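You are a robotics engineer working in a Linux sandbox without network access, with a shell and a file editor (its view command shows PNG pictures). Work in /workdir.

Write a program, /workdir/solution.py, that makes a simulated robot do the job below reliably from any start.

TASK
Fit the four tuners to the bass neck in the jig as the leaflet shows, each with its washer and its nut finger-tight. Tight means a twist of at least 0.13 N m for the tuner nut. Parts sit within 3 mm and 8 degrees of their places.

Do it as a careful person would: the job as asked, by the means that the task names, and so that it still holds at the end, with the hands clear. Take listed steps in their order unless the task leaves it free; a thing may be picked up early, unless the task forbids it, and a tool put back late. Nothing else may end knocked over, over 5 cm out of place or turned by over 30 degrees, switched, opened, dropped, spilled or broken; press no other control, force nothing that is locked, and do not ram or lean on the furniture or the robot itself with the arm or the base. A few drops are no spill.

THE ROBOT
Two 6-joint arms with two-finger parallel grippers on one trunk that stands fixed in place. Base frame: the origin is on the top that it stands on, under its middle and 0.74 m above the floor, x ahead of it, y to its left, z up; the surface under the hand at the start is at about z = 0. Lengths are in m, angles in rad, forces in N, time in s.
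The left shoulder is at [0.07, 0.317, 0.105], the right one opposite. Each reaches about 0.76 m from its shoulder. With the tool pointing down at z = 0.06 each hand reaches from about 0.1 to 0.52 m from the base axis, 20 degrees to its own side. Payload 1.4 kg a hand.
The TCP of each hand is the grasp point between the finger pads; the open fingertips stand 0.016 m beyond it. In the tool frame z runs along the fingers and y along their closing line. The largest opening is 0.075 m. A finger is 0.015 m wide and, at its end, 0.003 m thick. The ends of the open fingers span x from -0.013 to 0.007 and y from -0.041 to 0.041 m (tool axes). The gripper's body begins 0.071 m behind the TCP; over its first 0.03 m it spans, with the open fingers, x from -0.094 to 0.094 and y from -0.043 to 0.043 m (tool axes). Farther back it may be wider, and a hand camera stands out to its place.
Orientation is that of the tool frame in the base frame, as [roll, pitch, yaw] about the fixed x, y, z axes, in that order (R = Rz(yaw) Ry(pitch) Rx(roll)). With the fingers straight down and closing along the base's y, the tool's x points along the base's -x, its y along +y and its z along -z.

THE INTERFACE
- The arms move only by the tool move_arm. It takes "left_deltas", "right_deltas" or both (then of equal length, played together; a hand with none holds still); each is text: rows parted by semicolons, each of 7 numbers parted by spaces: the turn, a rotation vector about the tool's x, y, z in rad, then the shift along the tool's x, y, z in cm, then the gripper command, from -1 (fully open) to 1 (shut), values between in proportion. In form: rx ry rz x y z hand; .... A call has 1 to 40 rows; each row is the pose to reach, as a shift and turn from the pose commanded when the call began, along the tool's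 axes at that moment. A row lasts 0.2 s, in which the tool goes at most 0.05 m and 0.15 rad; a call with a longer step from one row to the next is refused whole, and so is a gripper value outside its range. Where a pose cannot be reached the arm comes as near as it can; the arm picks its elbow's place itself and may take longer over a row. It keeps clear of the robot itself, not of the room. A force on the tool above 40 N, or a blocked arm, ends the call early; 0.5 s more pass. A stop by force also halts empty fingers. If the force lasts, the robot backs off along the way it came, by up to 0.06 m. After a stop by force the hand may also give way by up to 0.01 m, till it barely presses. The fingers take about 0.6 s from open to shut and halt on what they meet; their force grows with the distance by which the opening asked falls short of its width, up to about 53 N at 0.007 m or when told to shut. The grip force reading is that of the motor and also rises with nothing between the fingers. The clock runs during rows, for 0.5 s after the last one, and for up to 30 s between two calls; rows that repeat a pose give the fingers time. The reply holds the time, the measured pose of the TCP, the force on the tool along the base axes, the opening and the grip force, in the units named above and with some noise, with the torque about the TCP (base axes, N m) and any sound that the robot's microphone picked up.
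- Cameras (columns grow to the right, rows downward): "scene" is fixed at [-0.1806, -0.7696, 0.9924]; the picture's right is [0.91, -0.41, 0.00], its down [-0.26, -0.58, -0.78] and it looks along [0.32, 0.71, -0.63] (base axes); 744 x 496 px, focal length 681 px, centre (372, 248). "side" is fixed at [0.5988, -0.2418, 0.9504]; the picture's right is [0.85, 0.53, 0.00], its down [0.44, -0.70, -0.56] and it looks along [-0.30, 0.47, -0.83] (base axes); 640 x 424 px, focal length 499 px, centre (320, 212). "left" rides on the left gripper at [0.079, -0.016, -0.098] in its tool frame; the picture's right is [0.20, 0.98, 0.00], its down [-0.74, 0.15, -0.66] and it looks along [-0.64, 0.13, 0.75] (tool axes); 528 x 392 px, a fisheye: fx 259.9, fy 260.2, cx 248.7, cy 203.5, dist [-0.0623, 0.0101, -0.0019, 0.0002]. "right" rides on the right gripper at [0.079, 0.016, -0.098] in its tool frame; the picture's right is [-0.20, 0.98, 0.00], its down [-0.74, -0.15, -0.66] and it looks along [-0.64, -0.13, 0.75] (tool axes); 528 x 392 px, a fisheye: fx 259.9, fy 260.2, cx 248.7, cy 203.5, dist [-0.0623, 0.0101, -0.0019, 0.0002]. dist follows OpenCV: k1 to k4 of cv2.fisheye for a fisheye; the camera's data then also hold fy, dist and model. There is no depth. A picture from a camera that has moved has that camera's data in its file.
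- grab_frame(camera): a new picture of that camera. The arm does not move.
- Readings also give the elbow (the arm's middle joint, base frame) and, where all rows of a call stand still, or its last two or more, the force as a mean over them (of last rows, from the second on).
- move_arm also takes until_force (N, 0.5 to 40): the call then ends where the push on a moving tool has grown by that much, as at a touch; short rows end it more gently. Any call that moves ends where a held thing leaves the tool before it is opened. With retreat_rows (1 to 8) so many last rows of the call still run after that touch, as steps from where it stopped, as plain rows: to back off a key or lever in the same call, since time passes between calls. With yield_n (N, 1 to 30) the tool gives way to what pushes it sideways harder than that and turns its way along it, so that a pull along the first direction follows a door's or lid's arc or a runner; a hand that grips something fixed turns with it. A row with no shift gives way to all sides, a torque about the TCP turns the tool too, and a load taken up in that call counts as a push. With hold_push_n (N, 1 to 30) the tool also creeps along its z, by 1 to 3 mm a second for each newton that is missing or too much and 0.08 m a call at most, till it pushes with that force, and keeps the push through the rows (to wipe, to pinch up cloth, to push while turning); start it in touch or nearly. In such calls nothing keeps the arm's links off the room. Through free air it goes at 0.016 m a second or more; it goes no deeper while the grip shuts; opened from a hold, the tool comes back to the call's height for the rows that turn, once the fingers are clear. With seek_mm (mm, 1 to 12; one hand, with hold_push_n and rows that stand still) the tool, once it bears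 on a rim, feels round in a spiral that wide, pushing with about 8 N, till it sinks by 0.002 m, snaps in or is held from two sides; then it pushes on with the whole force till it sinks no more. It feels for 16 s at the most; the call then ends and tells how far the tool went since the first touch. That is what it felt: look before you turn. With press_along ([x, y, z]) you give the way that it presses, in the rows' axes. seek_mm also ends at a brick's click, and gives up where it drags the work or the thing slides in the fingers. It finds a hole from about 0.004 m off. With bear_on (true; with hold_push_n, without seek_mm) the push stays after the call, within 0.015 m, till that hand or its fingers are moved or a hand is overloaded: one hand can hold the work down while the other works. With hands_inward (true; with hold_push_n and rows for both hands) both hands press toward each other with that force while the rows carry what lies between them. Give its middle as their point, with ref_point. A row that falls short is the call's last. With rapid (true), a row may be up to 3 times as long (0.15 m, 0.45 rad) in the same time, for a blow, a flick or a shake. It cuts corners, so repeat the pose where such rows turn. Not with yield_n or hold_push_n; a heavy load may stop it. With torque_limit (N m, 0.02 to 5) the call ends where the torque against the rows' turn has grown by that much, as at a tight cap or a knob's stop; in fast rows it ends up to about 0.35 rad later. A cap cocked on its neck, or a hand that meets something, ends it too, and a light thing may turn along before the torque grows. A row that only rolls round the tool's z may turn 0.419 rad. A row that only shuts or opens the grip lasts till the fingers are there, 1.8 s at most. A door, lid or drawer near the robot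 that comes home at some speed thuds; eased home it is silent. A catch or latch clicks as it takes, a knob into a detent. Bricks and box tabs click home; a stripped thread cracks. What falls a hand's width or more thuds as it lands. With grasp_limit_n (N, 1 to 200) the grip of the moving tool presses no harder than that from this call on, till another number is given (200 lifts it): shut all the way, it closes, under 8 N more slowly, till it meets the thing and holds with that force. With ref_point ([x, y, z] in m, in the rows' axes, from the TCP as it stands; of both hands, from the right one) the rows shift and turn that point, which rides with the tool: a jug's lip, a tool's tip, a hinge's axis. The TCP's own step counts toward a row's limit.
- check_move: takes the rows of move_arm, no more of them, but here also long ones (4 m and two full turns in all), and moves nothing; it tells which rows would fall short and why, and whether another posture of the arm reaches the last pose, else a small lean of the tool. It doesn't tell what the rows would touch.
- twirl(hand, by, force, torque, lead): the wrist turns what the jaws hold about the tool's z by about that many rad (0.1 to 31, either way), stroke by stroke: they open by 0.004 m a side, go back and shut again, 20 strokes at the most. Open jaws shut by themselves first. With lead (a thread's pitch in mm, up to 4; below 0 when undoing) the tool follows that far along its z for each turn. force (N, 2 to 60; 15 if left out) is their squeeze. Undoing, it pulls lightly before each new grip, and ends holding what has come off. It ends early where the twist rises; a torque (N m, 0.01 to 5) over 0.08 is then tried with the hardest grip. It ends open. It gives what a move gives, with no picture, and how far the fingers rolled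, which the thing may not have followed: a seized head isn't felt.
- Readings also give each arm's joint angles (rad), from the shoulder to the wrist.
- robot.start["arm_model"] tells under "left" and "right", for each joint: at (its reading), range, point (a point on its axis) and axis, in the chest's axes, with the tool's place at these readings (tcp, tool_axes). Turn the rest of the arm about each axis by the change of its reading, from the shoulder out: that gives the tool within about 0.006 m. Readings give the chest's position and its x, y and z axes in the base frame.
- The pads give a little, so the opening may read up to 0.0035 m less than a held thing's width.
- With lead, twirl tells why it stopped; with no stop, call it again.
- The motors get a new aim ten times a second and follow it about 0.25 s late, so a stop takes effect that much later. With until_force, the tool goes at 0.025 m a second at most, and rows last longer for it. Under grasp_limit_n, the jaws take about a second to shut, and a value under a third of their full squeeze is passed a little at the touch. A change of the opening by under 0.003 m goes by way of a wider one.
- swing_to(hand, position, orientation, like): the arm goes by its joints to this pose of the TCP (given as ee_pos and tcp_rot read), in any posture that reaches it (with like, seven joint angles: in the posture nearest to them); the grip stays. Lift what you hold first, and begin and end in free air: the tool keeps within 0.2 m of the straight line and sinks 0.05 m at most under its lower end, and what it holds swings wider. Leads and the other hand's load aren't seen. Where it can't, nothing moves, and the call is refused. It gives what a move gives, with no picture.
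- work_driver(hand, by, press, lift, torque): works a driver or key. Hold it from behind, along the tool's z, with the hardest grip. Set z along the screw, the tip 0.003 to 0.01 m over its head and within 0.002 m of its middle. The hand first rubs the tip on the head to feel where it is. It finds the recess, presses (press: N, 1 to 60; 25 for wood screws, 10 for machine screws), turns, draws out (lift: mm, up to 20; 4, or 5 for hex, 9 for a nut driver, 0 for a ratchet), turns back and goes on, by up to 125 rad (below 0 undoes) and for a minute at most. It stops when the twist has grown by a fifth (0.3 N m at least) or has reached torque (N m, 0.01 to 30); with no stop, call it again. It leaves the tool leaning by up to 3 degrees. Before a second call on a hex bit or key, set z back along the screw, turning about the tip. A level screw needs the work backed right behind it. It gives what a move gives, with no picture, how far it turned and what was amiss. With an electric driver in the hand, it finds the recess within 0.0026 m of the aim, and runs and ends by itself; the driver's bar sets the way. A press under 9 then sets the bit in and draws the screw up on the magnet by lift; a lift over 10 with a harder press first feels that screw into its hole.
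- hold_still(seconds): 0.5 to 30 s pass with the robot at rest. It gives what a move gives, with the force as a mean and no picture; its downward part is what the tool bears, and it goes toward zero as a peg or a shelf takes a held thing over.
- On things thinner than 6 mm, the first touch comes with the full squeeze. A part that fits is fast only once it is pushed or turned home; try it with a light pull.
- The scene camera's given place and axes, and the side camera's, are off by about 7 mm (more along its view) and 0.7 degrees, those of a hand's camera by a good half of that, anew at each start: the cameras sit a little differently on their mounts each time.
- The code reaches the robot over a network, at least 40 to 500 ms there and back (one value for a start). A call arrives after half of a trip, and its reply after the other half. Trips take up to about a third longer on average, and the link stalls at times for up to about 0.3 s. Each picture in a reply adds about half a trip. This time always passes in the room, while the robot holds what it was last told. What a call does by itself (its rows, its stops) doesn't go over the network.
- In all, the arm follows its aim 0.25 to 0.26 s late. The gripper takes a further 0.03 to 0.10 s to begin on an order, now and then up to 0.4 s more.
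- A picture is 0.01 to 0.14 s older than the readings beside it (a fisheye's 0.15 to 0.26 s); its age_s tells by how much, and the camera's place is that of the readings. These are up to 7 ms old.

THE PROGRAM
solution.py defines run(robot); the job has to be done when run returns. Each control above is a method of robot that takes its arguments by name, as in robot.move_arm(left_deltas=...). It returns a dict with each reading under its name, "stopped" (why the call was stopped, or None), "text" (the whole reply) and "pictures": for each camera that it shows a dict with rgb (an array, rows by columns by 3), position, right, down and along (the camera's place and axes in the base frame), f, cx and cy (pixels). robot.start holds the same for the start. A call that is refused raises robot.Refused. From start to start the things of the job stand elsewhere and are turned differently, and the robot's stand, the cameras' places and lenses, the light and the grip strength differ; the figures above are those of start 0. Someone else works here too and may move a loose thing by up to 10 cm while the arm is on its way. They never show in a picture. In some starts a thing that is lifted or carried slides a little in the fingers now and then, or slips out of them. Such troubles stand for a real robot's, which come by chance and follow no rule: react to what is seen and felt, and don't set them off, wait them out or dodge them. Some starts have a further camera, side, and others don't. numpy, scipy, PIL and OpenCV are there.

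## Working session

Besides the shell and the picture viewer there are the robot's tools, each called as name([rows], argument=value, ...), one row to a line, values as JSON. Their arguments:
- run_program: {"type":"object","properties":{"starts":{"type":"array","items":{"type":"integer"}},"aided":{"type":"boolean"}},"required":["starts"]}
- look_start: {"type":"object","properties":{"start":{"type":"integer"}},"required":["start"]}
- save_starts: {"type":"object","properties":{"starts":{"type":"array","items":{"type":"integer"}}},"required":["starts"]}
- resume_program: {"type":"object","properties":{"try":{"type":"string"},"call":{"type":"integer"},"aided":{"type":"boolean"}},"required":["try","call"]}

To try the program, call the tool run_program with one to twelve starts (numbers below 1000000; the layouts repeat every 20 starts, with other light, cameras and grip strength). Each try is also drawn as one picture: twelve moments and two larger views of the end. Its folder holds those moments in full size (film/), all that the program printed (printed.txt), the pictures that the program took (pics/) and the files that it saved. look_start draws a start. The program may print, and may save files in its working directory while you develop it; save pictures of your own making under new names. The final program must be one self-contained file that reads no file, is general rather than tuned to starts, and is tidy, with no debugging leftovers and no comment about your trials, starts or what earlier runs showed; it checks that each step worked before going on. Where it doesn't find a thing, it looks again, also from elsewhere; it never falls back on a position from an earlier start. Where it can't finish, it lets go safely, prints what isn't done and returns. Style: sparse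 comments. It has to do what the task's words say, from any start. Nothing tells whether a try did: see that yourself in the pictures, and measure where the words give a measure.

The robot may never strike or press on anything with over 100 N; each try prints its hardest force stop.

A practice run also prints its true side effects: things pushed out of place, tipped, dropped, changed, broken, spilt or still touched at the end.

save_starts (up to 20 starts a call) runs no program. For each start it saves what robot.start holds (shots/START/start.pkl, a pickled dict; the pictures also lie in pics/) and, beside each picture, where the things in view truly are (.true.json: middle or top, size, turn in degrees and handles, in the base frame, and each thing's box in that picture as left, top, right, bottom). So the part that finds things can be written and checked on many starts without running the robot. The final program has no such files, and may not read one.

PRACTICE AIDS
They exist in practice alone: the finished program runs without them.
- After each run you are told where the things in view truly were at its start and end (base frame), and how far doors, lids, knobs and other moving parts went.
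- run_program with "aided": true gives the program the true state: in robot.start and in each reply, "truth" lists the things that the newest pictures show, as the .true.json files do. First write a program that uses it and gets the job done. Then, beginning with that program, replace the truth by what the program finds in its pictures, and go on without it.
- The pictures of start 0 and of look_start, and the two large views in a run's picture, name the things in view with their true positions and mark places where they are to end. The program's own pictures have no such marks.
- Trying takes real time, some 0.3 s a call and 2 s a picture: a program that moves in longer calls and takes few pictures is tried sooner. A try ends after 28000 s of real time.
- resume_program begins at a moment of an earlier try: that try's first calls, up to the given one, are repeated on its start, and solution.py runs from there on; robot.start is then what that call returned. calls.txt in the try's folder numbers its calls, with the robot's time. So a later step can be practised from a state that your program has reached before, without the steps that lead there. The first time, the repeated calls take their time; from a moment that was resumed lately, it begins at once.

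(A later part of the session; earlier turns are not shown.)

```bash
cd /workdir; cat src/g_job.py
```

```text
# ---------------------------------------------------------------- the job

NECK_SEAT, OVER_POSTS, BALANCE, PEG_SPAN = .024, .088, .198, .052
TURN = 2 * np.pi
NUT_TURNS, NUT_TWIST = 6, .22  # from the top of the thread to the washer; N m beyond the wrist's friction


class Neck:
    name, width, weight, solids = 'neck', .049, 2.8, SOLIDS['neck']
    stuck = False


class Job(Hands):
    def __init__(self, robot):
        super().__init__(robot)
        self.checked, self.leeway, self.tight, self.board_places = False, .0016, set(), []

    @property
    def jig(self):
        return self.estimate.pose('jig')

    @property
    def board(self):
        return self.estimate.pose('board')

    def fitted(self, kind):
        return [part for part in self.parts if part.kind is kind and part.post is not None]

    def open_posts(self, kind):
        return sorted({0, 1, 2, 3} - {part.post for part in self.fitted(kind)})

    def missing(self):
        return [kind for kind in (Tuner, Washer, Nut) if len(self.loose(kind)) < len(self.open_posts(kind))]

    def peer(self, arm, u, v, z):
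        """Looks at the jig's head from above."""
        self.park(self.other(arm))
        arm.opening = .004
        self.rise(arm, at(self.jig, (u, v, z)), yaw_of(self.jig))
        return self.look(arm)

    # ------------------------------------------------------------ finding and tidying

    def lumps(self, views, spot):
        """Nuts that lean on something and mirror it too much to be made out; they still cover the table."""
        area, fixtures = np.repeat(spot[:2], 2) + [-.03, .0295, -.03, .0295], self.fixtures()
        grid = np.mgrid[area[0]:area[1]:MM, area[2]:area[3]:MM, 0:1].reshape(3, -1).T
        table, known = np.swapaxes([view.without(self.solids()).plan(view.table, area, .008, MM) for view in views], 0, 1)
        covered = ((table * known).max(0) < .5) & (known.sum(0) > 1)
        covered &= openness(grid, fixtures + self.solids()).reshape(covered.shape) > .002
        patches = zip(*cv2.connectedComponentsWithStats(covered.astype(np.uint8))[2:])
        places = [grid[0] + [y * MM, x * MM, 0] for (_, _, *sides, size), (x, y) in patches
                  if 130 < size < 480 and 9 < min(sides) and max(sides) < 28]
        return [Part(LeaningNut, flat(*p)) for p in places
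                if norm((p - spot)[:2]) < .012 and any(inside(solid, p, .02) for solid in fixtures)]

    def inspect(self, spots):
        """Looks closely at spots for a washer or nut that is missing."""
        for spot in spots:
            if {Washer, Nut} & set(self.missing()):
                log('inspect', spot / MM)
                views = self.look_round(spot, .05)
                if not self.admit(views, spot, [Washer, Nut, LeaningNut, UprightNut]):
                    self.parts += self.lumps(views, spot)

    def inspect_posts(self):
        """Finds a washer or nut that has come to sit on a post by itself."""
        kind = Washer if self.open_posts(Washer) else Nut
        views = self.look_round(self.jig[:3, 3], .11) if self.neck_on and kind in self.missing() else []
        for post in self.open_posts(kind) if views else ():
            seen = [self.round_post(view, post) for view in views]
            if kind is Washer:
                part = Part(Washer, self.on_post(post, 0)) if self.has_washer(seen, post) else None
            else:
                part = recognise(seen, self.on_post(post, 0)[:3, 3], Nut, self.on_post(post, .007)[2, 3])
            if part and apart(part.T, self.on_post(post, 0)) < .003:
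                part.post, part.arm, part.turned = post, self.fitter, 0
                part.heading = yaw_of(inv(self.on_post(post, 0)) @ part.T)
                self.parts.append(part)

    def seek(self):
        """Looks for missing parts: where they were lost, on the posts, at odd glints, and then everywhere."""
        while self.hints and self.missing():
            hint = self.hints.pop()
            log('seek', hint / MM)
            self.discover(self.look_round(hint, .12))
            self.glints.sort(key=lambda p: norm(p - hint))
        self.inspect_posts()
        self.inspect(self.glints[:4])
        if self.missing():
            self.survey()
            self.inspect(self.glints[:6])
        self.searched = self.undone()

    def awkward(self):
        """The parts that cannot be picked up as they lie, or are where a tuner or the neck is to go."""
        room, margin = (self.reserved()[2:], .014) if self.open_posts(Tuner) else (self.reserved(), .034)
        return [part for part in self.loose(Tuner) if part.stuck and not part.doubts] + [
            part for part in self.loose(Nut) + self.loose(Washer)
            if part.stuck or (not self.neck_on and abs(part.T[2, 3] - WASHER_SEAT) > .0005 and part.doubts < 2
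                              and any(inside(solid, part.middle, margin) for solid in room))]

    def tidy(self):
        part = self.awkward()[0]
        if issubclass(part.kind, Tuner):
            self.shift(part)
        elif part.stuck or not self.shift(part):
            self.rake(part)
        part.doubts += 1

    def key_room(self, board):
        """The room between the tuners' keys and the pegs of a board that stands so."""
        pegs = at(board, np.array([(s * u, v, 0) for u, v in PEGS for s in (1, -1)]) * MM)
        return openness(pegs, self.reserved()).min() - Washer.width / 2

    def board_goal(self, riders):
        """A place near its first one where the peg board is clear of the keys and of everything else."""
        start, home = self.board, self.board_places[0]
        others = self.fixtures(['jig', 'neck']) + [s for part in self.parts if part not in riders for s in part.solids()]

        def worth(T):
            rims = (at(nudged(start, way * gap(T, start)), board_shape()[:, :3]) for way in (.5, 1))
            free = sum(min(openness(rim, others).min(), -self.strangeness(rim).max(), .005) for rim in rims)
            return min(self.key_room(T), .012) + 2 * free - .1 * apart(T, home)

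        return max((flat(*shift) @ home for r in (.02, .028, .036) for shift in ring(r, 24)), key=worth)

    def drag_board(self):
        """Draws the peg board by two bare pegs out of the way of the tuners' keys."""
        self.board_places.append(self.board)
        riders = [part for part in self.loose(Loose) if inside(self.fixtures(['board'])[0], part.middle, .012)]
        goal, obstacles, points = self.board_goal(riders), self.obstacles(), hand_points(PEG_SPAN + SPARE)
        grasps = [flat(.019, v, .0095) @ fingertips(heading, 0) for v in (-.04, 0, .04) for heading in (0, np.pi)]
        effort, arm, grasp = min(((self.effort(arm, self.board @ grasp, points, obstacles, .04), arm, grasp)
                                  for arm in self.arms for grasp in grasps), key=lambda option: option[0])
        log('drag', arm.name, round(effort, 2), mm(gap(goal, self.board)), self.key_room(goal) / MM, grasp[:3, 3] / MM)
        if effort == np.inf:
            raise Trouble('there is no way to take hold of the peg board')
        self.park(self.other(arm))
        arm.opening = PEG_SPAN + SPARE
        self.travel(arm, raised(self.board @ grasp, .03))
        self.look(arm)
        arm.line(raised(self.board @ grasp, .008))
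        arm.settle(self.board @ grasp, .0015)
        arm.grip(0)
        log(' grip', arm.width / MM, arm.miss(self.board @ grasp) / MM, arm.force)
        if abs(arm.width - PEG_SPAN) > .005:
            raise Trouble('the fingers missed the pegs')
        self.parts = [part for part in self.parts if part not in riders]
        self.estimate.place('board', goal, None)
        arm.line(goal @ grasp, .15)
        log(' dragged', arm.miss(goal @ grasp) / MM, arm.force)
        arm.grip(PEG_SPAN + SPARE)
        self.withdraw(arm, .05)
        self.survey()

    # ------------------------------------------------------------ tuners

    def tipped(self, post, side, tip, short, z):
        """A tuner with one inner corner of its housing tipped down, `short` of that corner of its pocket."""
        corner = np.array([-12.2, 12.5 if side > 0 else -16.8, 0]) * MM
        turn = np.array([-6 * side, -7, 0]) * DEG * tip
        return self.pocket(post) @ frame(corner + [short, -side * short, z], turn) @ frame(-corner)

    def seat_tuner(self):
        """Tips one corner into the pocket, slides it home and lowers the rest."""
        posts, self.checked = self.open_posts(Tuner), False
        arm = self.fetch(Tuner, [self.pocket(post) for post in posts], .03)
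        part = arm.part
        efforts = {(post, side): sum(self.stance(arm, part, arm.hold, [T], .03)[0] for T in (
            self.pocket(post), self.tipped(post, side, 1, .0025, .002))) for post in posts for side in (-1, 1)}
        post, side = min(efforts, key=efforts.get)
        for _ in range(3):
            self.travel(arm, self.tipped(post, side, 1, .0025, .025) @ inv(arm.hold))
            if not self.check_hold(arm) and not self.fickle:
                raise Trouble('a tuner sits oddly in the fingers')
            inward, grasp = self.pocket(post)[:3, :3] @ (-1, side, 0), inv(arm.hold)
            arm.settle(self.tipped(post, side, 1, .0025, .007) @ grasp, .0012, arm.hold[:3, 3])
            for tip, short, z, sideways, downward in ((1, .0025, .001, 0, 1.5), (1, -.0007, .001, 2.5, 2),
                                                      (0, -.0007, 0, 2.5, 3)):
                arm.line(self.tipped(post, side, tip, short, z) @ grasp, .2, sideways * inward - downward * UP)
            arm.shake(arm.aim_for(arm.joints(self.pocket(post) @ grasp), -2 * UP), .6, 8)
            log(' home', post, side, mm(gap(inv(self.pocket(post)) @ part.T, np.eye(4))), arm.force)
            if part.T[2, 3] < POCKET_FLOOR + .0014:
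                break
            arm.line(raised(arm.tool, .015), .3)
            side = -side if efforts[post, -side] < np.inf else side
        else:
            raise Trouble('a tuner does not sink into its pocket')
        self.let_go(arm)
        part.T, part.post = self.pocket(post), post
        self.withdraw(arm, .082)

    def check_tuners(self):
        views = [self.peer(self.right, .005, v, .13) for v in (-.06, .05)]
        for part in self.fitted(Tuner):
            seen = [view.without(self.solids(part)) for view in views]
            T, agreement = best(agrees(seen, Part(Tuner, frame(shift) @ part.T), Tuner.spread, (5, 4, 3, 2, 2, 2), False)
                                for shift in np.r_[ring(0, 1), ring(.003, 6), ring(.002, 4, POCKET_DEPTH)])
            log(' tuner', part.post, round(agreement, 2), mm(gap(inv(part.T) @ T, np.eye(4))))
            if part.doubts < 3 and (agreement < .5 or norm(gap(T, part.T)[:3]) > self.leeway):
                part.T, part.post, part.doubts = T, None, part.doubts + 1
        self.checked = not self.open_posts(Tuner)

    # ------------------------------------------------------------ the neck

    def neck_grasp(self, arm):
        """The tool pose on the neck's shaft with which the whole way is easiest."""
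        start, goal = self.estimate.pose('neck'), raised(self.jig, NECK_SEAT)
        way = start, raised(start, .055), raised(self.jig, OVER_POSTS), goal
        obstacles, points = Obstacles(self.fixtures(['jig', 'board']) + self.solids()), hand_points(Neck.width + SPARE)
        found = []
        for shift in (0, -.01, .01, -.02, .02):
            for pitch in np.arange(0, 46, 5) * DEG:
                grasp = flat(0, BALANCE + shift, .004) @ fingertips(-np.pi / 2, pitch)
                slack = min(room(arm.joints(T @ grasp)) for T in way)
                if slack > .05 and min(obstacles.clearance(at(T @ grasp, points)) for T in (start, goal)) > .002:
                    found.append((grasp, -2 * pitch - 40 * abs(shift) - 6 * max(.2 - slack, 0) - self.whim()))
        if not found:
            raise Trouble('there is no way to take hold of the neck')
        log('neck grasp', best(found)[1], best(found)[0][:3, 3] / MM, tilt_of(best(found)[0]) / DEG)
        return best(found)[0]

    def confirm_neck(self, arm):
        view = self.look(arm)
        view = view if 'neck' in view.agreed else self.look(arm)
        shaft = at(self.estimate.pose('neck'), [(u, v, .028) for u in (-.012, .012) for v in np.arange(.12, .24, .005)])
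        there = (sample(view.table, view.project(shaft)) * view.sees(shaft)).mean() < .2
        if 'neck' not in view.agreed and (view.agreed or not there):
            self.estimate.marks['neck'].shape = None
            raise Trouble('the neck is no longer where it was')

    def sight_neck(self, eye):
        """Measures how the neck lies in the left hand. Returns how far it has slid."""
        arm, view = self.left, self.picture(eye).without(eye.solids())
        guess, fits = arm.tool @ arm.hold, []
        for slide in (0, .007, .014, .021, -.007):
            fits.append(fit([view], neck_shape(True), raised(guess, -slide), (.005, .005, .01, .05, .03, .03),
                            (10, 8, 6, 4, 3, 2, 2)))
            if fits[-1][1] > .7:
                break
        T, agreement = best(fits)
        log(' neck', eye.name, round(agreement, 2), mm(gap(T @ flat(0, BALANCE), guess @ flat(0, BALANCE))),
            'on jig', mm(gap(inv(self.jig) @ T, np.eye(4))), arm.force)
        if agreement < .4 or not arm.holds:
            raise Trouble('the neck is not seen in the hand')
        arm.part.T, arm.hold = T, inv(arm.tool) @ T
        return norm(at(T, (0, BALANCE, 0)) - at(guess, (0, BALANCE, 0)))

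    def lift_neck(self):
        """Takes the neck at its balance, and again if it slides."""
        arm = self.left
        grasp = self.neck_grasp(arm)
        arm.opening = Neck.width + SPARE
        self.travel(arm, raised(self.estimate.pose('neck') @ grasp, .055))
        self.look(arm)
        arm.line(raised(self.estimate.pose('neck') @ grasp, .04))
        for _ in range(4):
            self.confirm_neck(arm)
            T = self.estimate.pose('neck') @ grasp
            arm.line(raised(T, .008))
            arm.settle(T, .002)
            self.look(arm)
            neck = Part(Neck, self.estimate.pose('neck'))
            hold = inv(arm.tool) @ neck.T
            arm.grip(0)
            log(' grip', arm.width / MM, arm.miss(T) / MM, arm.force)
            arm.carry(neck, hold)
            arm.line(raised(T, .025), .3)
            if self.sight_neck(arm) < .005:
                return
            arm.line(self.estimate.pose('neck') @ inv(arm.hold), .3)
            self.let_go(arm)
            self.estimate.place('neck', self.estimate.pose('neck'), neck_shape(True), (.003, .003, 1e-5, 1e-5, 1e-5, .02))
            self.withdraw(arm, .045)
        raise Trouble('the neck keeps sliding in the fingers')

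    def return_neck(self):
        arm, home, way = self.left, self.estimate.pose('neck'), []
        if apart(arm.part.T, self.jig) < .09:
            way += [raised(arm.part.T, OVER_POSTS - arm.part.T[2, 3]), self.jig @ flat(.11, 0, OVER_POSTS)]
        if apart(arm.part.T, home) > .02:
            way += [self.jig @ flat(.11, 0, .055), raised(home, .05)]
        for T in way + [home]:
            arm.line(arm.leaned(T @ inv(arm.hold), 0), .3)
        self.let_go(arm)

    def lower_neck(self, goal, within, tries):
        """Steers the headstock to a pose under the eye of the right hand; whether it got down that far."""
        arm = self.left
        log('level', gap(inv(self.jig) @ goal, np.eye(4))[:3] / MM)
        for _ in range(tries):
            arm.settle(goal @ inv(arm.hold), within, arm.hold[:3, 3], 2)
            self.sight_neck(self.right)
            if norm(gap(arm.part.T, goal)[:3] * [1, 1, .4]) < within:
                break
        return arm.part.T[2, 3] < goal[2, 3] + .008

    def sink_neck(self, over, *levels):
        """Lines the headstock up over a step in the posts and takes it down, a little aside if it hangs."""
        for aside in np.r_[ring(0, 2), ring(.001, 4, 0, np.pi / 2)]:
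            centre = self.jig @ frame(aside)
            self.lower_neck(raised(centre, over), .001, 3)
            if all(self.lower_neck(raised(centre, level), .002, 2) for level in levels):
                return
        self.leeway *= .75
        for part in self.fitted(Tuner):
            part.doubts = 2
        raise Trouble('the headstock has caught on a tuner')

    def fit_neck(self):
        arm, jig = self.left, self.jig
        self.peer(self.right, .035, -.01, .15)
        self.lift_neck()
        for places in ((raised(arm.part.T, .03), jig @ flat(.11, 0, .055)),
                       (jig @ flat(.11, 0, OVER_POSTS), raised(jig, OVER_POSTS))):
            up, over = (T @ inv(arm.hold) for T in places)
            arm.follow(arm.straight(up), arm.straight(over, up), pace=.4)
            self.sight_neck(arm)
        self.sight_neck(self.right)
        self.sink_neck(.072, .057)
        self.sink_neck(.051, .042, .032, .022)
        self.let_go(arm)
        self.estimate.place('neck', raised(jig, NECK_SEAT), neck_shape(False), (.001, .001, .001, .01, .01, .005))
        self.estimate.marks['jig'].shape, self.neck_on = None, True
        self.withdraw(arm, .075)
        views = [self.peer(self.right, .01, v, .13) for v in (.06, -.05)]
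        miss = gap(self.estimate.pose('neck'), raised(jig, NECK_SEAT))
        log(' neck at', mm(miss))
        if not any('neck' in view.agreed for view in views) or norm(miss[:3]) > .0045:
            self.estimate.marks['jig'].shape, self.estimate.marks['neck'].shape = jig_shape(), None
            self.neck_on = self.checked = False
            raise Trouble('the neck does not lie in the jig')

    # ------------------------------------------------------------ washers and nuts

    def on_post(self, post, z, yaw=0.):
        """The pose on a post at a height over the headstock."""
        return self.estimate.pose('neck') @ flat(*np.array(HOLES[post]) * MM, HEAD_TOP + z, yaw)

    def round_post(self, view, post):
        return view.without([at(self.on_post(post, 0), prism(polygon(5.5, 8), 0, 28) * MM)])

    def has_washer(self, views, post):
        face = at(self.on_post(post, 0), ring(.0102, 24, .002))
        bare = np.concatenate([sample(view.wood, view.project(face))[view.sees(face)] for view in views])
        log(' washer', post, len(bare), round(float(bare.mean()), 2) if len(bare) else None)
        return len(bare) > 4 and bare.mean() < .5

    def thread_on(self, kind, z, push):
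        """Brings a washer or a nut down a free post to a height."""
        post = self.open_posts(kind)[0]
        places = [self.on_post(post, .005, yaw) for yaw in np.arange(0, 360, 15) * DEG]
        arm = self.fetch(kind, places, .045)
        part = arm.part
        yaw = yaw_of(inv(self.on_post(post, 0)) @ self.stance(arm, part, arm.hold, places, .045)[1])
        self.travel(arm, self.on_post(post, .04, yaw) @ inv(arm.hold))
        self.check_hold(arm)
        grasp, point = inv(arm.hold), arm.hold[:3, 3]
        arm.settle(self.on_post(post, .034, yaw) @ grasp, .0012, point)
        arm.line(self.on_post(post, .016, yaw) @ grasp, .25)
        log(' post', post, mm(gap(part.T, self.on_post(post, .016, yaw))), arm.force)
        arm.settle(self.on_post(post, .013, yaw) @ grasp, .0007, point)
        for harder in (0, 1.5, 3):
            arm.shake(arm.aim_for(arm.joints(self.on_post(post, z, yaw) @ grasp), -(push + harder) * UP))
            log(' down', mm(gap(part.T, self.on_post(post, 0, yaw))), arm.force)
            if arm.holds and part.T[2, 3] < self.on_post(post, z + .003)[2, 3]:
                return arm, part, post
        raise Trouble(f'a {kind.name} has not gone down its post')

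    def fit_washer(self):
        arm, washer, post = self.thread_on(Washer, .005, 0)
        self.let_go(arm)
        self.withdraw(arm, .082)
        washer.T, washer.post = self.on_post(post, 0), post
        if not self.has_washer([self.round_post(self.look(arm), post)], post):
            self.lose(washer)
            raise Trouble('a washer is not seen on its post')

    def start_nut(self):
        arm, nut, post = self.thread_on(Nut, .008, 3)
        arm.carry(None)
        nut.post, nut.arm, nut.turned, nut.heading = post, arm, 0, yaw_of(self.tips(arm, post))

    def tips(self, arm, post):
        """Where the fingertips stand and head, seen from the foot of a post."""
        return inv(self.on_post(post, 0)) @ arm.tool @ frame(TIP) @ FLIP

    def astride(self, post, z, *headings):
        """Upright tool poses round a post, from one heading to another."""
        count = int(np.ptp(headings) / .15) + 1
        return [self.on_post(post, z) @ fingertips(h, 0) for h in np.linspace(headings[-1], headings[0], count, False)][::-1]

    def wrist_span(self, arm, post, heading):
        """The headings between which the hand can turn round a post, from the given one."""
        ends = [heading] * 2
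        for i, step in enumerate((-DEG, DEG)):
            for _ in range(270):
                T = self.astride(post, .005, ends[i] + 3 * step)[0]
                if room(arm.joints(T)) < .02 or arm.reach(at(T, CAMERA)) < .085:
                    break
                ends[i] += step
        return ends

    def tighten_nut(self):
        """Runs a nut down its thread in long strokes, then creeps on until it resists enough."""
        nut = next(nut for nut in self.fitted(Nut) if nut.post not in self.tight)
        arm, post, sixth, low, drags, creep = nut.arm, nut.post, TURN / 6, .0045, [.05], 0
        ahead = arm.outward(self.on_post(post, 0)[:3, 3]) - yaw_of(self.on_post(post, 0))
        heading = ahead + (1.1 + wrap(nut.heading - ahead - 1.1, sixth) if arm.opening > 0 else wrap(nut.heading - ahead))
        last, first = self.wrist_span(arm, post, heading)
        if arm.opening > 0:
            self.park(self.other(arm))
            arm.opening, heading = Nut.width + .014, first - (first - heading) % sixth
            self.travel(arm, self.astride(post, .04, heading)[0])
            self.look(arm)
            arm.line(self.astride(post, low, heading)[0])
        while nut.turned < (NUT_TURNS + 4) * TURN:
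            if heading < last + 5 * DEG or arm.opening > 0:
                arm.grip(Nut.width + .014)
                start, heading = heading, heading + (first - heading) // sixth * sixth
                arm.follow(self.astride(post, low, start, heading))
                arm.grip(0)
                if arm.width < Nut.width - .004:
                    self.lose(nut)
                    raise Trouble('a nut is not on its post')
            goal, limit = (heading - 4 * DEG, {}) if creep else (last, {'torque_limit': .15})
            try:
                arm.follow(self.astride(post, max(self.tips(arm, post)[2, 3], low - .001), heading, goal), push=-2 * UP, **limit)
                drags += [] if creep else [arm.twist]
            except Stopped as stop:
                if 'torque' not in str(stop):
                    raise
                goal, creep = last + (yaw_of(self.tips(arm, post)) - last + 1) % TURN - 1, 6
            nut.turned += heading - goal
            heading = nut.heading = goal
            twist = arm.twist - np.median(drags)
            log(' turn', round(nut.turned / TURN, 2), self.tips(arm, post)[:3, 3] / MM, arm.force, arm.twist, round(arm.width / MM, 1))
            if twist > NUT_TWIST and creep:
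                break
            creep = 5 if twist > .08 else max(creep - 1, 0)
        arm.grip(Nut.width + .014)
        self.withdraw(arm, .082)
        nut.T = self.on_post(post, Washer.height)
        if not (NUT_TURNS - 1.5) * TURN < nut.turned < (NUT_TURNS + 4) * TURN:
            raise Trouble('a nut does not run down its thread')
        self.tight.add(post)

    # ------------------------------------------------------------ one step after another

    def undone(self):
        counts = {'tuners to seat': len(self.open_posts(Tuner)), 'neck to fit': int(not self.neck_on),
                  'washers to put on': len(self.open_posts(Washer)), 'nuts to tighten': 4 - len(self.tight)}
        return ', '.join(f'{count} {what}' for what, count in counts.items() if count)

    def next_step(self):
        if self.ground is False or self.estimate.marks['neck'].shape is None:
            return self.survey
        if len(self.fitted(Nut)) > len(self.tight):
            return self.tighten_nut
        if self.missing() and self.searched != self.undone():
            return self.seek
        if self.open_posts(Tuner) and self.key_room(self.board) < .002 and len(self.board_places) < 3:
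            return self.drag_board
        if self.awkward():
            return self.tidy
        if self.neck_on:
            return self.fit_washer if self.open_posts(Washer) else self.start_nut
        if self.open_posts(Tuner):
            return self.seat_tuner
        return self.fit_neck if self.checked else self.check_tuners

    def recover(self):
        """Lays down what the hands hold and draws them back."""
        self.searched = None
        for arm in self.arms:
            part = arm.part
            if part and part.kind is Neck:
                self.estimate.marks['neck'].shape, self.checked = None, False
            if arm.holds:
                self.return_neck() if part.kind is Neck else self.put_aside(arm)
            elif part:
                arm.carry(None)
                if part.kind is not Neck:
                    self.lose(part)
            if arm.opening == 0:
                arm.grip(min(arm.width + SPARE, OPEN))
            self.withdraw(arm, .09)

    def give_up(self, arm):
        """Lowers what a hand still holds until it rests, and lets go."""
        if arm.holds:
            with suppress(Stopped):
                arm.follow(arm.straight(raised(arm.tool, -arm.part.T[2, 3])), pace=.2, until_force=8)
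        if arm.opening == 0:
            arm.carry(None)
            arm.grip(min(arm.width + SPARE, OPEN))

    def work(self):
        steps, troubles, troubled = Counter(), Counter(), False
        while (troubled or self.undone()) and steps[self.undone()] < 40 + 3 * troubled:
            stage = self.undone()
            steps[stage], self.fickle = steps[stage] + 1, min(.4 * troubles[stage], 1.2)
            try:
                step = self.recover if troubled else self.next_step()
                step()
                troubled = False
                mark(self, step.__name__)
                log('parts', *(f'{p.kind.__name__[0]}{(p.middle / MM).round().astype(int)}' for p in self.parts if p.post is None)) if step.__name__ in ('survey', 'seek') else 0  # log
            except Trouble as trouble:
                print(f'Trouble: {trouble}.')
                troubles[stage], troubled = troubles[stage] + 1, True
        for arm in self.arms:
            try:
                self.give_up(arm)
                self.park(arm)
            except Trouble as trouble:
                print(f'Trouble: {trouble}.')
        print(f'Not done: {self.undone()}.' if self.undone() else 'All four tuners are fitted.')


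def run(robot):
    job = Job(robot)
    job.wake()
    job.work()
```

```bash
cd /workdir; cat src/f_hands.py
```

```text
# ---------------------------------------------------------------- picking up and putting down

def hand_points(width):
    """Points on the fingers, the gripper's body and the camera, in the tool frame."""
    rows = [(x, y, -71) for x in (-94, -60, 30, 60, 94) for y in (-43, -14, 14, 43)] + [(110, 0, -90)]
    for z in np.r_[16, 13:-50:-5]:
        far, thick = np.interp(z, (-54, 13, 16), (-68, -7, -4)), np.interp(z, (-54, -10, 16), (25, 7, 3))
        rows += [(x, s * (width / 2 / MM + t), z) for x in np.linspace(far, 6.5, int((6.5 - far) / 7) + 2)
                 for s in (-1, 1) for t in (0, thick)]
    return np.array(rows) * MM


class Obstacles:
    """Upright prisms around some solids, and the table. Height above them counts fourfold."""

    def __init__(self, solids):
        self.planes = np.zeros((len(solids) + 1, 16, 4)) - [0, 0, 0, 1]
        self.planes[:, -1] = 0, 0, 4, 0
        for planes, solid in zip(self.planes, solids):
            hull = cv2.approxPolyDP(footprint(solid), 3e-4, True)[:15, 0]
            out = (np.roll(hull, -1, 0) - hull)[:, ::-1] * [1, -1]
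            out /= norm(out)[:, None]
            planes[:len(hull), :2], planes[:len(hull), 3] = out, -(solid[:, :2] @ out.T).max(0)
            planes[-1, 3] = -4 * solid[:, 2].max()

    def distances(self, points):
        return (self.planes[..., :3] @ points.T + self.planes[..., 3:]).max(1).min(0)

    def clearance(self, points):
        return self.distances(points).min()


def openness(points, solids):
    """How far places lie from the nearest solid, seen from above."""
    return Obstacles([solid + UP for solid in solids]).distances(points * [1, 1, 0] + UP / 2)


def fingertips(heading, pitch):
    """The tool pose with the fingertips' lowest corner on the level of the origin."""
    return down(UP * .006 * abs(np.sin(pitch)), heading, pitch) @ frame(-TIP)


class Hands(Bench):
    @property
    def fitter(self):
        """The arm that is best placed for the jig's head."""
        return min(self.arms, key=lambda arm: abs(arm.reach(self.estimate.pose('jig')[:3, 3]) - .27))

    def obstacles(self, skip=None):
        return Obstacles(self.fixtures() + self.solids(skip))

    def travel(self, arm, T):
        """Takes a hand over whatever is in the way; a load is carried no higher than it has to be."""
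        arm.anchor()
        start, obstacles = arm.tool, self.obstacles(arm.part)
        points = hand_points(arm.opening if arm.part is None else arm.width)
        if arm.part:
            points = np.vstack([points] + [at(inv(start), solid) for solid in arm.part.solids()])
        heights = np.array([start[2, 3], T[2, 3]])
        lowest = min(*heights, .13) if arm.part else max(min(heights[0], .13), heights[1], .095 * (apart(start, T) > .02))
        count = 3 + int(apart(start, T) / .02 + norm(gap(start, T)[3:]) / .3)
        ways, needs = [], np.zeros(count, int)
        for level in np.arange(lowest, max(*heights, .2) + .01, .01):
            ends = [arm.leaned(raised(P, max(level - P[2, 3], -bool(arm.part)))) for P in (start, T)]
            joints = np.linspace(*map(arm.joints, ends), count)
            ways.append([arm.pose(q) for q in joints])
            blocked = np.array([room(q) < .03 or obstacles.clearance(at(tool, points) - [0, 0, .008]) < .012
                                for q, tool in zip(joints, ways[-1])])
            if arm.part:
                blocked[[0, -1]] |= level < np.minimum(heights, .13) - .005
            needs[blocked] = len(ways)
            if not blocked.any():
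                break
        if arm.part:
            steps = np.maximum(abs(np.arange(count) - np.arange(count)[:, None]) - 1, 0)
            way = [ways[min(need, len(ways) - 1)][i] for i, need in enumerate((needs - 2 * steps).max(1))]
            log(' carry', [round(P[2, 3] / MM) for P in way])
        else:
            way = ends
        arm.follow(way[:1], way[1:], [T])

    def effort(self, arm, T, points, obstacles, lift):
        """How awkward a tool pose is; infinite if it does not fit or cannot be left upward."""
        q = arm.joints(T)
        slack = min(room(q), room(arm.joints(raised(T, lift))))
        clear = obstacles.clearance(at(T, points)) if slack > .04 and not arm.cramped(T) else 0
        if clear < .0015:
            return np.inf
        hull = arm.hull(T)
        strange = self.strangeness(hull)
        if (strange[abs(hull[:, 1]) > WALLS] > .01).any():
            return np.inf
        return (3 * tilt_of(T) + .2 * q[5] ** 2 + 4 * max(.2 - slack, 0) + 300 * max(.0045 - clear, 0)
                + 60 * max(strange.max() + .01, 0) + self.whim())

    def grasps(self, arm, part, pitches, askew=False):
        """The ways to take hold of a part, easiest first: (effort, tool pose)."""
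        kind, obstacles = part.kind, self.obstacles(part)
        levels = [(0, kind.grip)] + [(.2, .0005)] * (kind.grip < 0)
        turns = [(0, 0)] + [(.5, a * DEG) for a in (15, 30, 45) if askew and kind is Nut]
        points = np.r_[hand_points(kind.width), hand_points(kind.width + SPARE)]
        found = []
        for (low, z), (off, turn), heading, pitch in product(levels, turns, kind.turns, pitches):
            T = part.T @ flat(0, 0, z) @ fingertips(heading + turn, pitch * DEG)
            effort = self.effort(arm, T, points, obstacles, kind.height - kind.grip + .02)
            if effort < np.inf:
                found.append((low + off + effort, T))
        return sorted(found, key=lambda pair: pair[0])

    def ranked(self, poses, kind, solids):
        """The tool poses that an arm can take among the solids, easiest first: (effort, arm, tool pose)."""
        obstacles, points = Obstacles(self.fixtures() + solids), hand_points(kind.width + SPARE)
        found = [(self.effort(arm, T, points, obstacles, .05) + .3 * (arm is not self.fitter), arm, T)
                 for arm, T in product(self.arms, poses)]
        return sorted((option for option in found if option[0] < np.inf), key=lambda option: option[0])

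    def post_grasps(self, tuner, leans, skip):
        """The ways to take a tuner across its slanting post, leaning toward the tip."""
        p, own = at(tuner.T, LeaningTuner.held), tuner.solids()
        place = flat(*p[:2], max(p[2] - .008, own[0][:, 2].min() + .0015), np.arctan2(*tuner.T[1::-1, 2]))
        poses = [place @ fingertips(heading, way * lean * DEG) for lean in leans for heading, way in ((0, -1), (np.pi, 1))]
        return self.ranked(poses, Tuner, self.solids(skip) + own[:2])

    def key_grasps(self, tuner):
        """The ways to take a fallen tuner by the flat of its key."""
        post = tuner.T[:3, 2]
        place = flat(*at(tuner.T, TunerByKey.held), np.arctan2(-post[0], post[1])) @ frame(turn=(np.arcsin(post[2]), 0, 0))
        poses = [place @ flat(0, 0, z) @ fingertips(heading, pitch * DEG)
                 for z, heading, pitch in product((-.006, .002), (0, np.pi), range(-30, 31, 15))]
        return self.ranked(poses, TunerByKey, self.solids(tuner) + tuner.solids()[::2])

    def stance(self, arm, part, hold, places, lift):
        """The easiest of the places for a part held so: (effort, the part's pose)."""
        obstacles, points = self.obstacles(part), hand_points(part.kind.width + SPARE)
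        return min(((self.effort(arm, T @ inv(hold), points, obstacles, lift), T) for T in places),
                   key=lambda pair: pair[0], default=(np.inf, None))

    def confirm(self, view, part):
        """Fits a lying part to a close view; whether it is there."""
        view, reaches = view.without(self.solids(part)), (8, 6, 4, 3, 2, 2)
        T, agreement = agrees([view], part, part.kind.spread, reaches)
        log(' confirm', part.kind.name, round(agreement, 2), mm(gap(T, part.T)))
        if agreement < .5:
            T, agreement = agrees([view.shaded()], part, part.kind.spread, reaches, False)
            log(' shaded', round(agreement, 2), mm(gap(T, part.T)))
            if agreement < .7:
                spot = at(part.T, -part.kind.guesses[0][0][:3, 3] + [0, 0, .007])
                found = None if part.kind.stuck else recognise([view], spot, part.kind, part.T[2, 3])
                if found is None or apart(found.T, part.T) > .012:
                    return False
                T = found.T
        part.T = T
        return True

    def pick(self, arm, part, T):
        kind, hold, part.tries = part.kind, inv(T) @ part.T, part.tries + 1
        if part.tries > 3:
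            self.parts.remove(part)
            raise Trouble(f'a {kind.name} cannot be got at')
        self.park(self.other(arm))
        arm.opening = kind.width + SPARE
        self.travel(arm, raised(T, np.vstack(part.solids())[:, 2].max() + .016 - at(T, TIP)[2]))
        if not (self.confirm(self.look(arm), part) or self.confirm(self.look(arm), part)):
            self.lose(part)
            raise Trouble(f'a {kind.name} is no longer where it was')
        turn = wrap(gap(part.T, T @ hold)[5], 60 * DEG) if issubclass(kind, (Nut, FallenTuner)) else 0
        T = nudged(T, np.r_[0, 0, 0, 0, 0, turn])
        T = frame(at(part.T, kind.held) - at(T @ hold, kind.held)) @ T
        if self.obstacles(part).clearance(at(T, hand_points(arm.opening))) < 0 or room(arm.joints(T)) < .02:
            raise Trouble(f'a {kind.name} lies otherwise than it seemed to')
        arm.follow(arm.straight(raised(T, .008)), arm.straight(T, raised(T, .008)), pace=.4)
        log(' down', arm.miss(T) / MM, arm.force)
        if norm(arm.miss(T)) > kind.leeway:
            arm.settle(T, kind.leeway)
        if norm(arm.miss(T)) > kind.leeway + .0025:
            raise Trouble(f'the fingers do not get down round a {kind.name}')
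        if kind is Washer and at(T, TIP)[2] > part.T[2, 3]:
            arm.line(T, .2, -3 * UP)
        hold = inv(arm.tool) @ part.T
        hold[1, 3] -= at(hold, kind.held)[1]
        arm.grip(0)
        log(' grip', kind.name, round(arm.width / MM, 1), arm.miss(T) / MM, arm.force)
        if not kind.width - .0045 < arm.width < kind.width + .004:
            self.lose(part)
            raise Trouble(f'the fingers missed a {kind.name}')
        part.source, part.tries = part.T, 0
        arm.carry(part, hold)
        arm.line(raised(T, .018))
        self.check_hold(arm)

    def check_hold(self, arm):
        """Measures how the part sits in the fingers; whether it was made out."""
        view, part = self.look(arm), arm.part
        if not arm.holds:
            raise Trouble(f'a {part.kind.name} has slipped out')
        fits = [agrees([view], Part(part.kind, arm.tool @ flat(0, 0, slide) @ arm.hold),
                       (.0015, .0015, .002 if slide else .0007, .04, .04, .06), (6, 4, 3, 2, 2), False)
                for slide in part.kind.slides]
        T, agreement = fits[0] if fits[0][1] > .6 else best(fits)
        log(' hold', round(agreement, 2), mm(gap(inv(arm.tool) @ T, arm.hold)), round(arm.width / MM, 1))
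        if agreement > .45 and not issubclass(part.kind, FallenTuner):
            part.T, arm.hold = T, inv(arm.tool) @ T
        return agreement > .45

    def let_go(self, arm):
        part = arm.part
        arm.carry(None)
        arm.grip(part.kind.width + SPARE)
        return part

    def withdraw(self, arm, z):
        """Draws the fingertips straight up to a level."""
        if at(arm.tool, TIP)[2] < z:
            arm.line(arm.leaned(raised(arm.tool, z - at(arm.tool, TIP)[2])), .6)

    def pocket(self, post):
        u, v = HOLES[post]
        return self.estimate.pose('jig') @ flat(u * MM, v * MM, POCKET_FLOOR, 0 if u > 0 else np.pi)

    def reserved(self):
        """The room that the neck and its tuners take up in the jig."""
        return ([at(self.estimate.pose('jig'), solid * MM) for solid in SOLIDS['neck']]
                + [solid for post in range(4) for solid in Part(Tuner, self.pocket(post)).solids()])

    def loose(self, kind):
        return sorted((part for part in self.parts if issubclass(part.kind, kind) and part.post is None),
                      key=lambda part: apart(part.T, self.estimate.pose('jig')) + .2 * part.tries + .3 * self.whim())

    def free_spots(self, part):
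        """Clear places on the table within easy reach of the fitting arm, the best for the part first."""
        grid = np.mgrid[.11:.48:.01, -.34:.56:.01, 0:1].reshape(3, -1).T
        reach, strange = self.fitter.reach(grid), self.strangeness(grid)
        clear = np.minimum(openness(grid, self.fixtures() + self.solids(part)), openness(grid, self.reserved()) - .012)
        for glint in self.glints:
            clear = np.minimum(clear, norm((grid - glint)[:, :2]) - .025)
        way = norm((grid - part.T[:3, 3])[:, :2])
        cost = way + part.moves * abs(reach - .3) - 4 * np.minimum(clear, .045) + 4 * np.maximum(strange, -.07)
        good = (way > .04) & (reach > .19) & (reach < .42) & (strange < -.045) & (clear > .026)
        return grid[good][np.argsort(cost[good])]

    def posture(self, part, hold):
        """How a part held so is set down: a tuner upright enough to fall on its base, or else as it lay."""
        axis, over = np.cross(UP, hold[2, :3]), tilt_of(hold) - 45 * DEG
        if not part.kind.stuck or (over < 0 and hold[2, 2] < 0):
            return flat(0, 0, max(.0005 - at(inv(hold), TIP)[2], 0))
        if over < 26 * DEG and hold[2, 2] < 0:
            return resting(axis / norm(axis) * over)
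        return resting(gap(part.source, np.eye(4))[3:])

    def resting_place(self, arm, part, hold, spots):
        """The pose in which a part held so can be laid down on one of the spots; None if there is none."""
        obstacles, points, posture = self.obstacles(part), np.vstack(part.kind.solids) * MM, self.posture(part, hold)
        for p in spots[arm.reach(spots) < .48][:60]:
            places = [flat(*p, yaw) @ posture for yaw in np.arange(0, 360, 20) * DEG]
            places = [T for T in places if obstacles.clearance(at(T, points) + [0, 0, .004]) > .01
                      and self.strangeness(at(T, points)).max() < -.025
                      and (T[2, 2] > .5 or self.post_grasps(Part(part.kind, T), [40], part))]
            effort, place = self.stance(arm, part, hold, places, .03)
            if effort < 3 * tilt_of(hold) + .8 + self.fickle:
                return place

    def put_aside(self, arm):
        """Lays the part in a hand down on a free place, or else back where it came from."""
        part = arm.part
        place = self.resting_place(arm, part, arm.hold, self.free_spots(part))
        place = part.source if place is None else place
        log(' to', place[:3, 3] / MM)
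        self.travel(arm, raised(place, .025) @ inv(arm.hold))
        if issubclass(part.kind, Tuner):
            self.check_hold(arm)
        target = place @ inv(arm.hold)
        arm.line(target, .25)
        log(' put', arm.miss(target) / MM, arm.force)
        if abs(arm.miss(target)[2]) > .0015:
            arm.settle(target, .002, tries=1)
        if arm.miss(target)[2] > .008 and place is not part.source:
            self.glints.append(place[:3, 3])
            arm.line(raised(arm.tool, .02))
            raise Trouble(f'something lies where a {part.kind.name} is to be put down')
        self.let_go(arm)
        part.T = place if place is part.source or part.kind.stuck else flat(*part.middle[:2], 0, yaw_of(part.T))
        self.withdraw(arm, place[2, 3] + max(part.kind.height, .02) + .016)
        if part.kind.stuck:
            self.lose(part)

    def shift(self, part):
        """Lays a part on a clear place within easy reach of the fitting arm; whether there was a way."""
        fallen = issubclass(part.kind, FallenTuner)
        if fallen:
            options = self.post_grasps(part, (40, 35), part) + self.key_grasps(part)[:4]
        elif part.kind is LeaningTuner:
            options = self.post_grasps(part, range(-20, 41, 10), part)
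        else:
            options = sorted(((effort + .3 * (arm is not self.fitter), arm, T) for arm in self.arms
                              for effort, T in self.grasps(arm, part, range(-45, 46, 5), askew=True)[:3]),
                             key=lambda option: option[0])
        spots = self.free_spots(part)
        for effort, arm, T in options:
            if fallen:
                part.kind = TunerByKey if abs(T[:3, 1] @ part.T[:3, 2]) > .5 else FallenTuner
            if self.resting_place(arm, part, inv(T) @ part.T, spots) is not None:
                log('shift', part.kind.__name__, arm.name, round(effort, 2), part.T[:3, 3] / MM, round(tilt_of(T) / DEG))
                self.pick(arm, part, T)
                self.put_aside(arm)
                part.moves += 1
                return True
        return False

    def rake(self, part):
        """Draws a nut or washer with the shut fingertips toward open ground, where it comes to lie flat."""
        obstacles, points, floor = self.obstacles(part), hand_points(.001), max(part.solids()[0][:, 2].min(), 0)
        walls = [solid for solid in self.fixtures() + self.solids(part) if solid[:, 2].max() > floor + .004]
        shifts = at(flat(0, 0, 0, yaw_of(part.T)), part.kind.rakes)
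        worth = np.minimum(openness(part.middle + shifts, walls), .025) - .15 * norm(shifts)
        shift = shifts[np.argmax([value + .005 * self.whim() for value in worth])]
        way, options = flat(*part.middle[:2], floor + part.kind.rake_height, np.arctan2(shift[1], shift[0])), []
        by_hole = part.kind is Nut
        for heading in np.array(range(0, 360, 45) if by_hole else (-90, 90)) * DEG:
            reach = np.arange(0, norm(shift) + .003, .003) if by_hole else np.arange(-.018, norm(shift) - .008, .003)
            stroke = [way @ flat(s, 0) @ fingertips(heading, 0) @ flat(-.001 * by_hole, 0) for s in reach]
            for i, T in enumerate(stroke):
                while obstacles.clearance(at(stroke[i], points)) < .002:
                    stroke[i] = raised(stroke[i], .001)
            options += [(sum(self.effort(arm, T, points, obstacles, .04) + 50 * T[2, 3] for T in stroke), arm, stroke)
                        for arm in self.arms]
        effort, arm, stroke = min(options, key=lambda option: option[0])
        log('rake', part.kind.__name__, arm.name, round(effort, 2), part.middle / MM, shift / MM, [round(at(T, TIP)[2] / MM) for T in stroke])
        self.lose(part)
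        if effort == np.inf:
            raise Trouble(f'there is no way to get at a {part.kind.name}')
        self.park(self.other(arm))
        arm.opening = .001
        self.travel(arm, raised(stroke[0], .025))
        if vanished([self.look(arm)], part):
            raise Trouble(f'a {part.kind.name} is no longer where it was')
        arm.line(stroke[0], .3)
        arm.settle(stroke[0], .0015, tries=1)
        arm.follow(stroke, pace=.06)
        if by_hole:
            arm.settle(stroke[-1], tries=1)
        log(' raked', arm.miss(stroke[-1]) / MM, arm.force)
        self.withdraw(arm, floor + .035)

    def fetch(self, kind, places, lift):
        """Picks a part up in a hand that can set it at one of the places. Returns the hand."""
        for part in self.loose(kind):
            for _ in range(0 if part.stuck else 3):
                choice = (np.inf,)
                for arm in self.arms:
                    far = 2.5 * (arm is not self.fitter and arm.reach(places[0][:3, 3]) > .38)
                    for effort, T in self.grasps(arm, part, kind.pitches)[:40]:
                        if far + effort >= choice[0]:
                            break
                        total = far + effort + self.stance(arm, part, inv(T) @ part.T, places, lift)[0]
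                        choice = min(choice, (total, arm, T), key=lambda option: option[0])
                if choice[0] > 2.5 + self.fickle and self.shift(part):
                    continue
                if choice[0] == np.inf:
                    part.stuck = kind is not Tuner
                    break
                total, arm, T = choice
                log('fetch', part.kind.name, arm.name, round(total, 2), part.T[:3, 3] / MM, round(tilt_of(T) / DEG))
                self.pick(arm, part, T)
                return arm
        for part in self.loose(kind):
            if kind is Tuner or not part.stuck:
                self.lose(part)
        raise Trouble(f'no {kind.name} can be picked up')

    def look_round(self, p, level):
        """Pictures of a place from three sides, from no lower than `level` and clear of walls."""
        arm = min(self.arms, key=lambda arm: abs(arm.reach(p) - .3))
        self.park(self.other(arm))
        arm.opening = .004
        obstacles, points, views = self.obstacles(), hand_points(.004), []
        inward = at(self.estimate.pose('jig'), (.07, .2, 0)) - p
        for turn in np.array([-50, 0, 50]) * DEG:
            for back, z in product(np.arange(0, .15, .02), np.arange(level, .17, .01)):
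                place = p + back * inward / max(norm(inward), .14)
                way = arm.outward(place)
                place = arm.foot + at(flat(0, 0, 0, way), (np.clip(arm.reach(place), .17, .5), 0, 0))
                T = arm.leaned(flat(*place[:2], z, way + turn) @ down((.01, 0, 0)))
                if (obstacles.clearance(at(T, points) - [0, 0, .008]) > .012 and not arm.cramped(T)
                        and self.strangeness(arm.hull(T)).max() < .005):
                    break
            self.travel(arm, T)
            views.append(self.look(arm))
        return views
```

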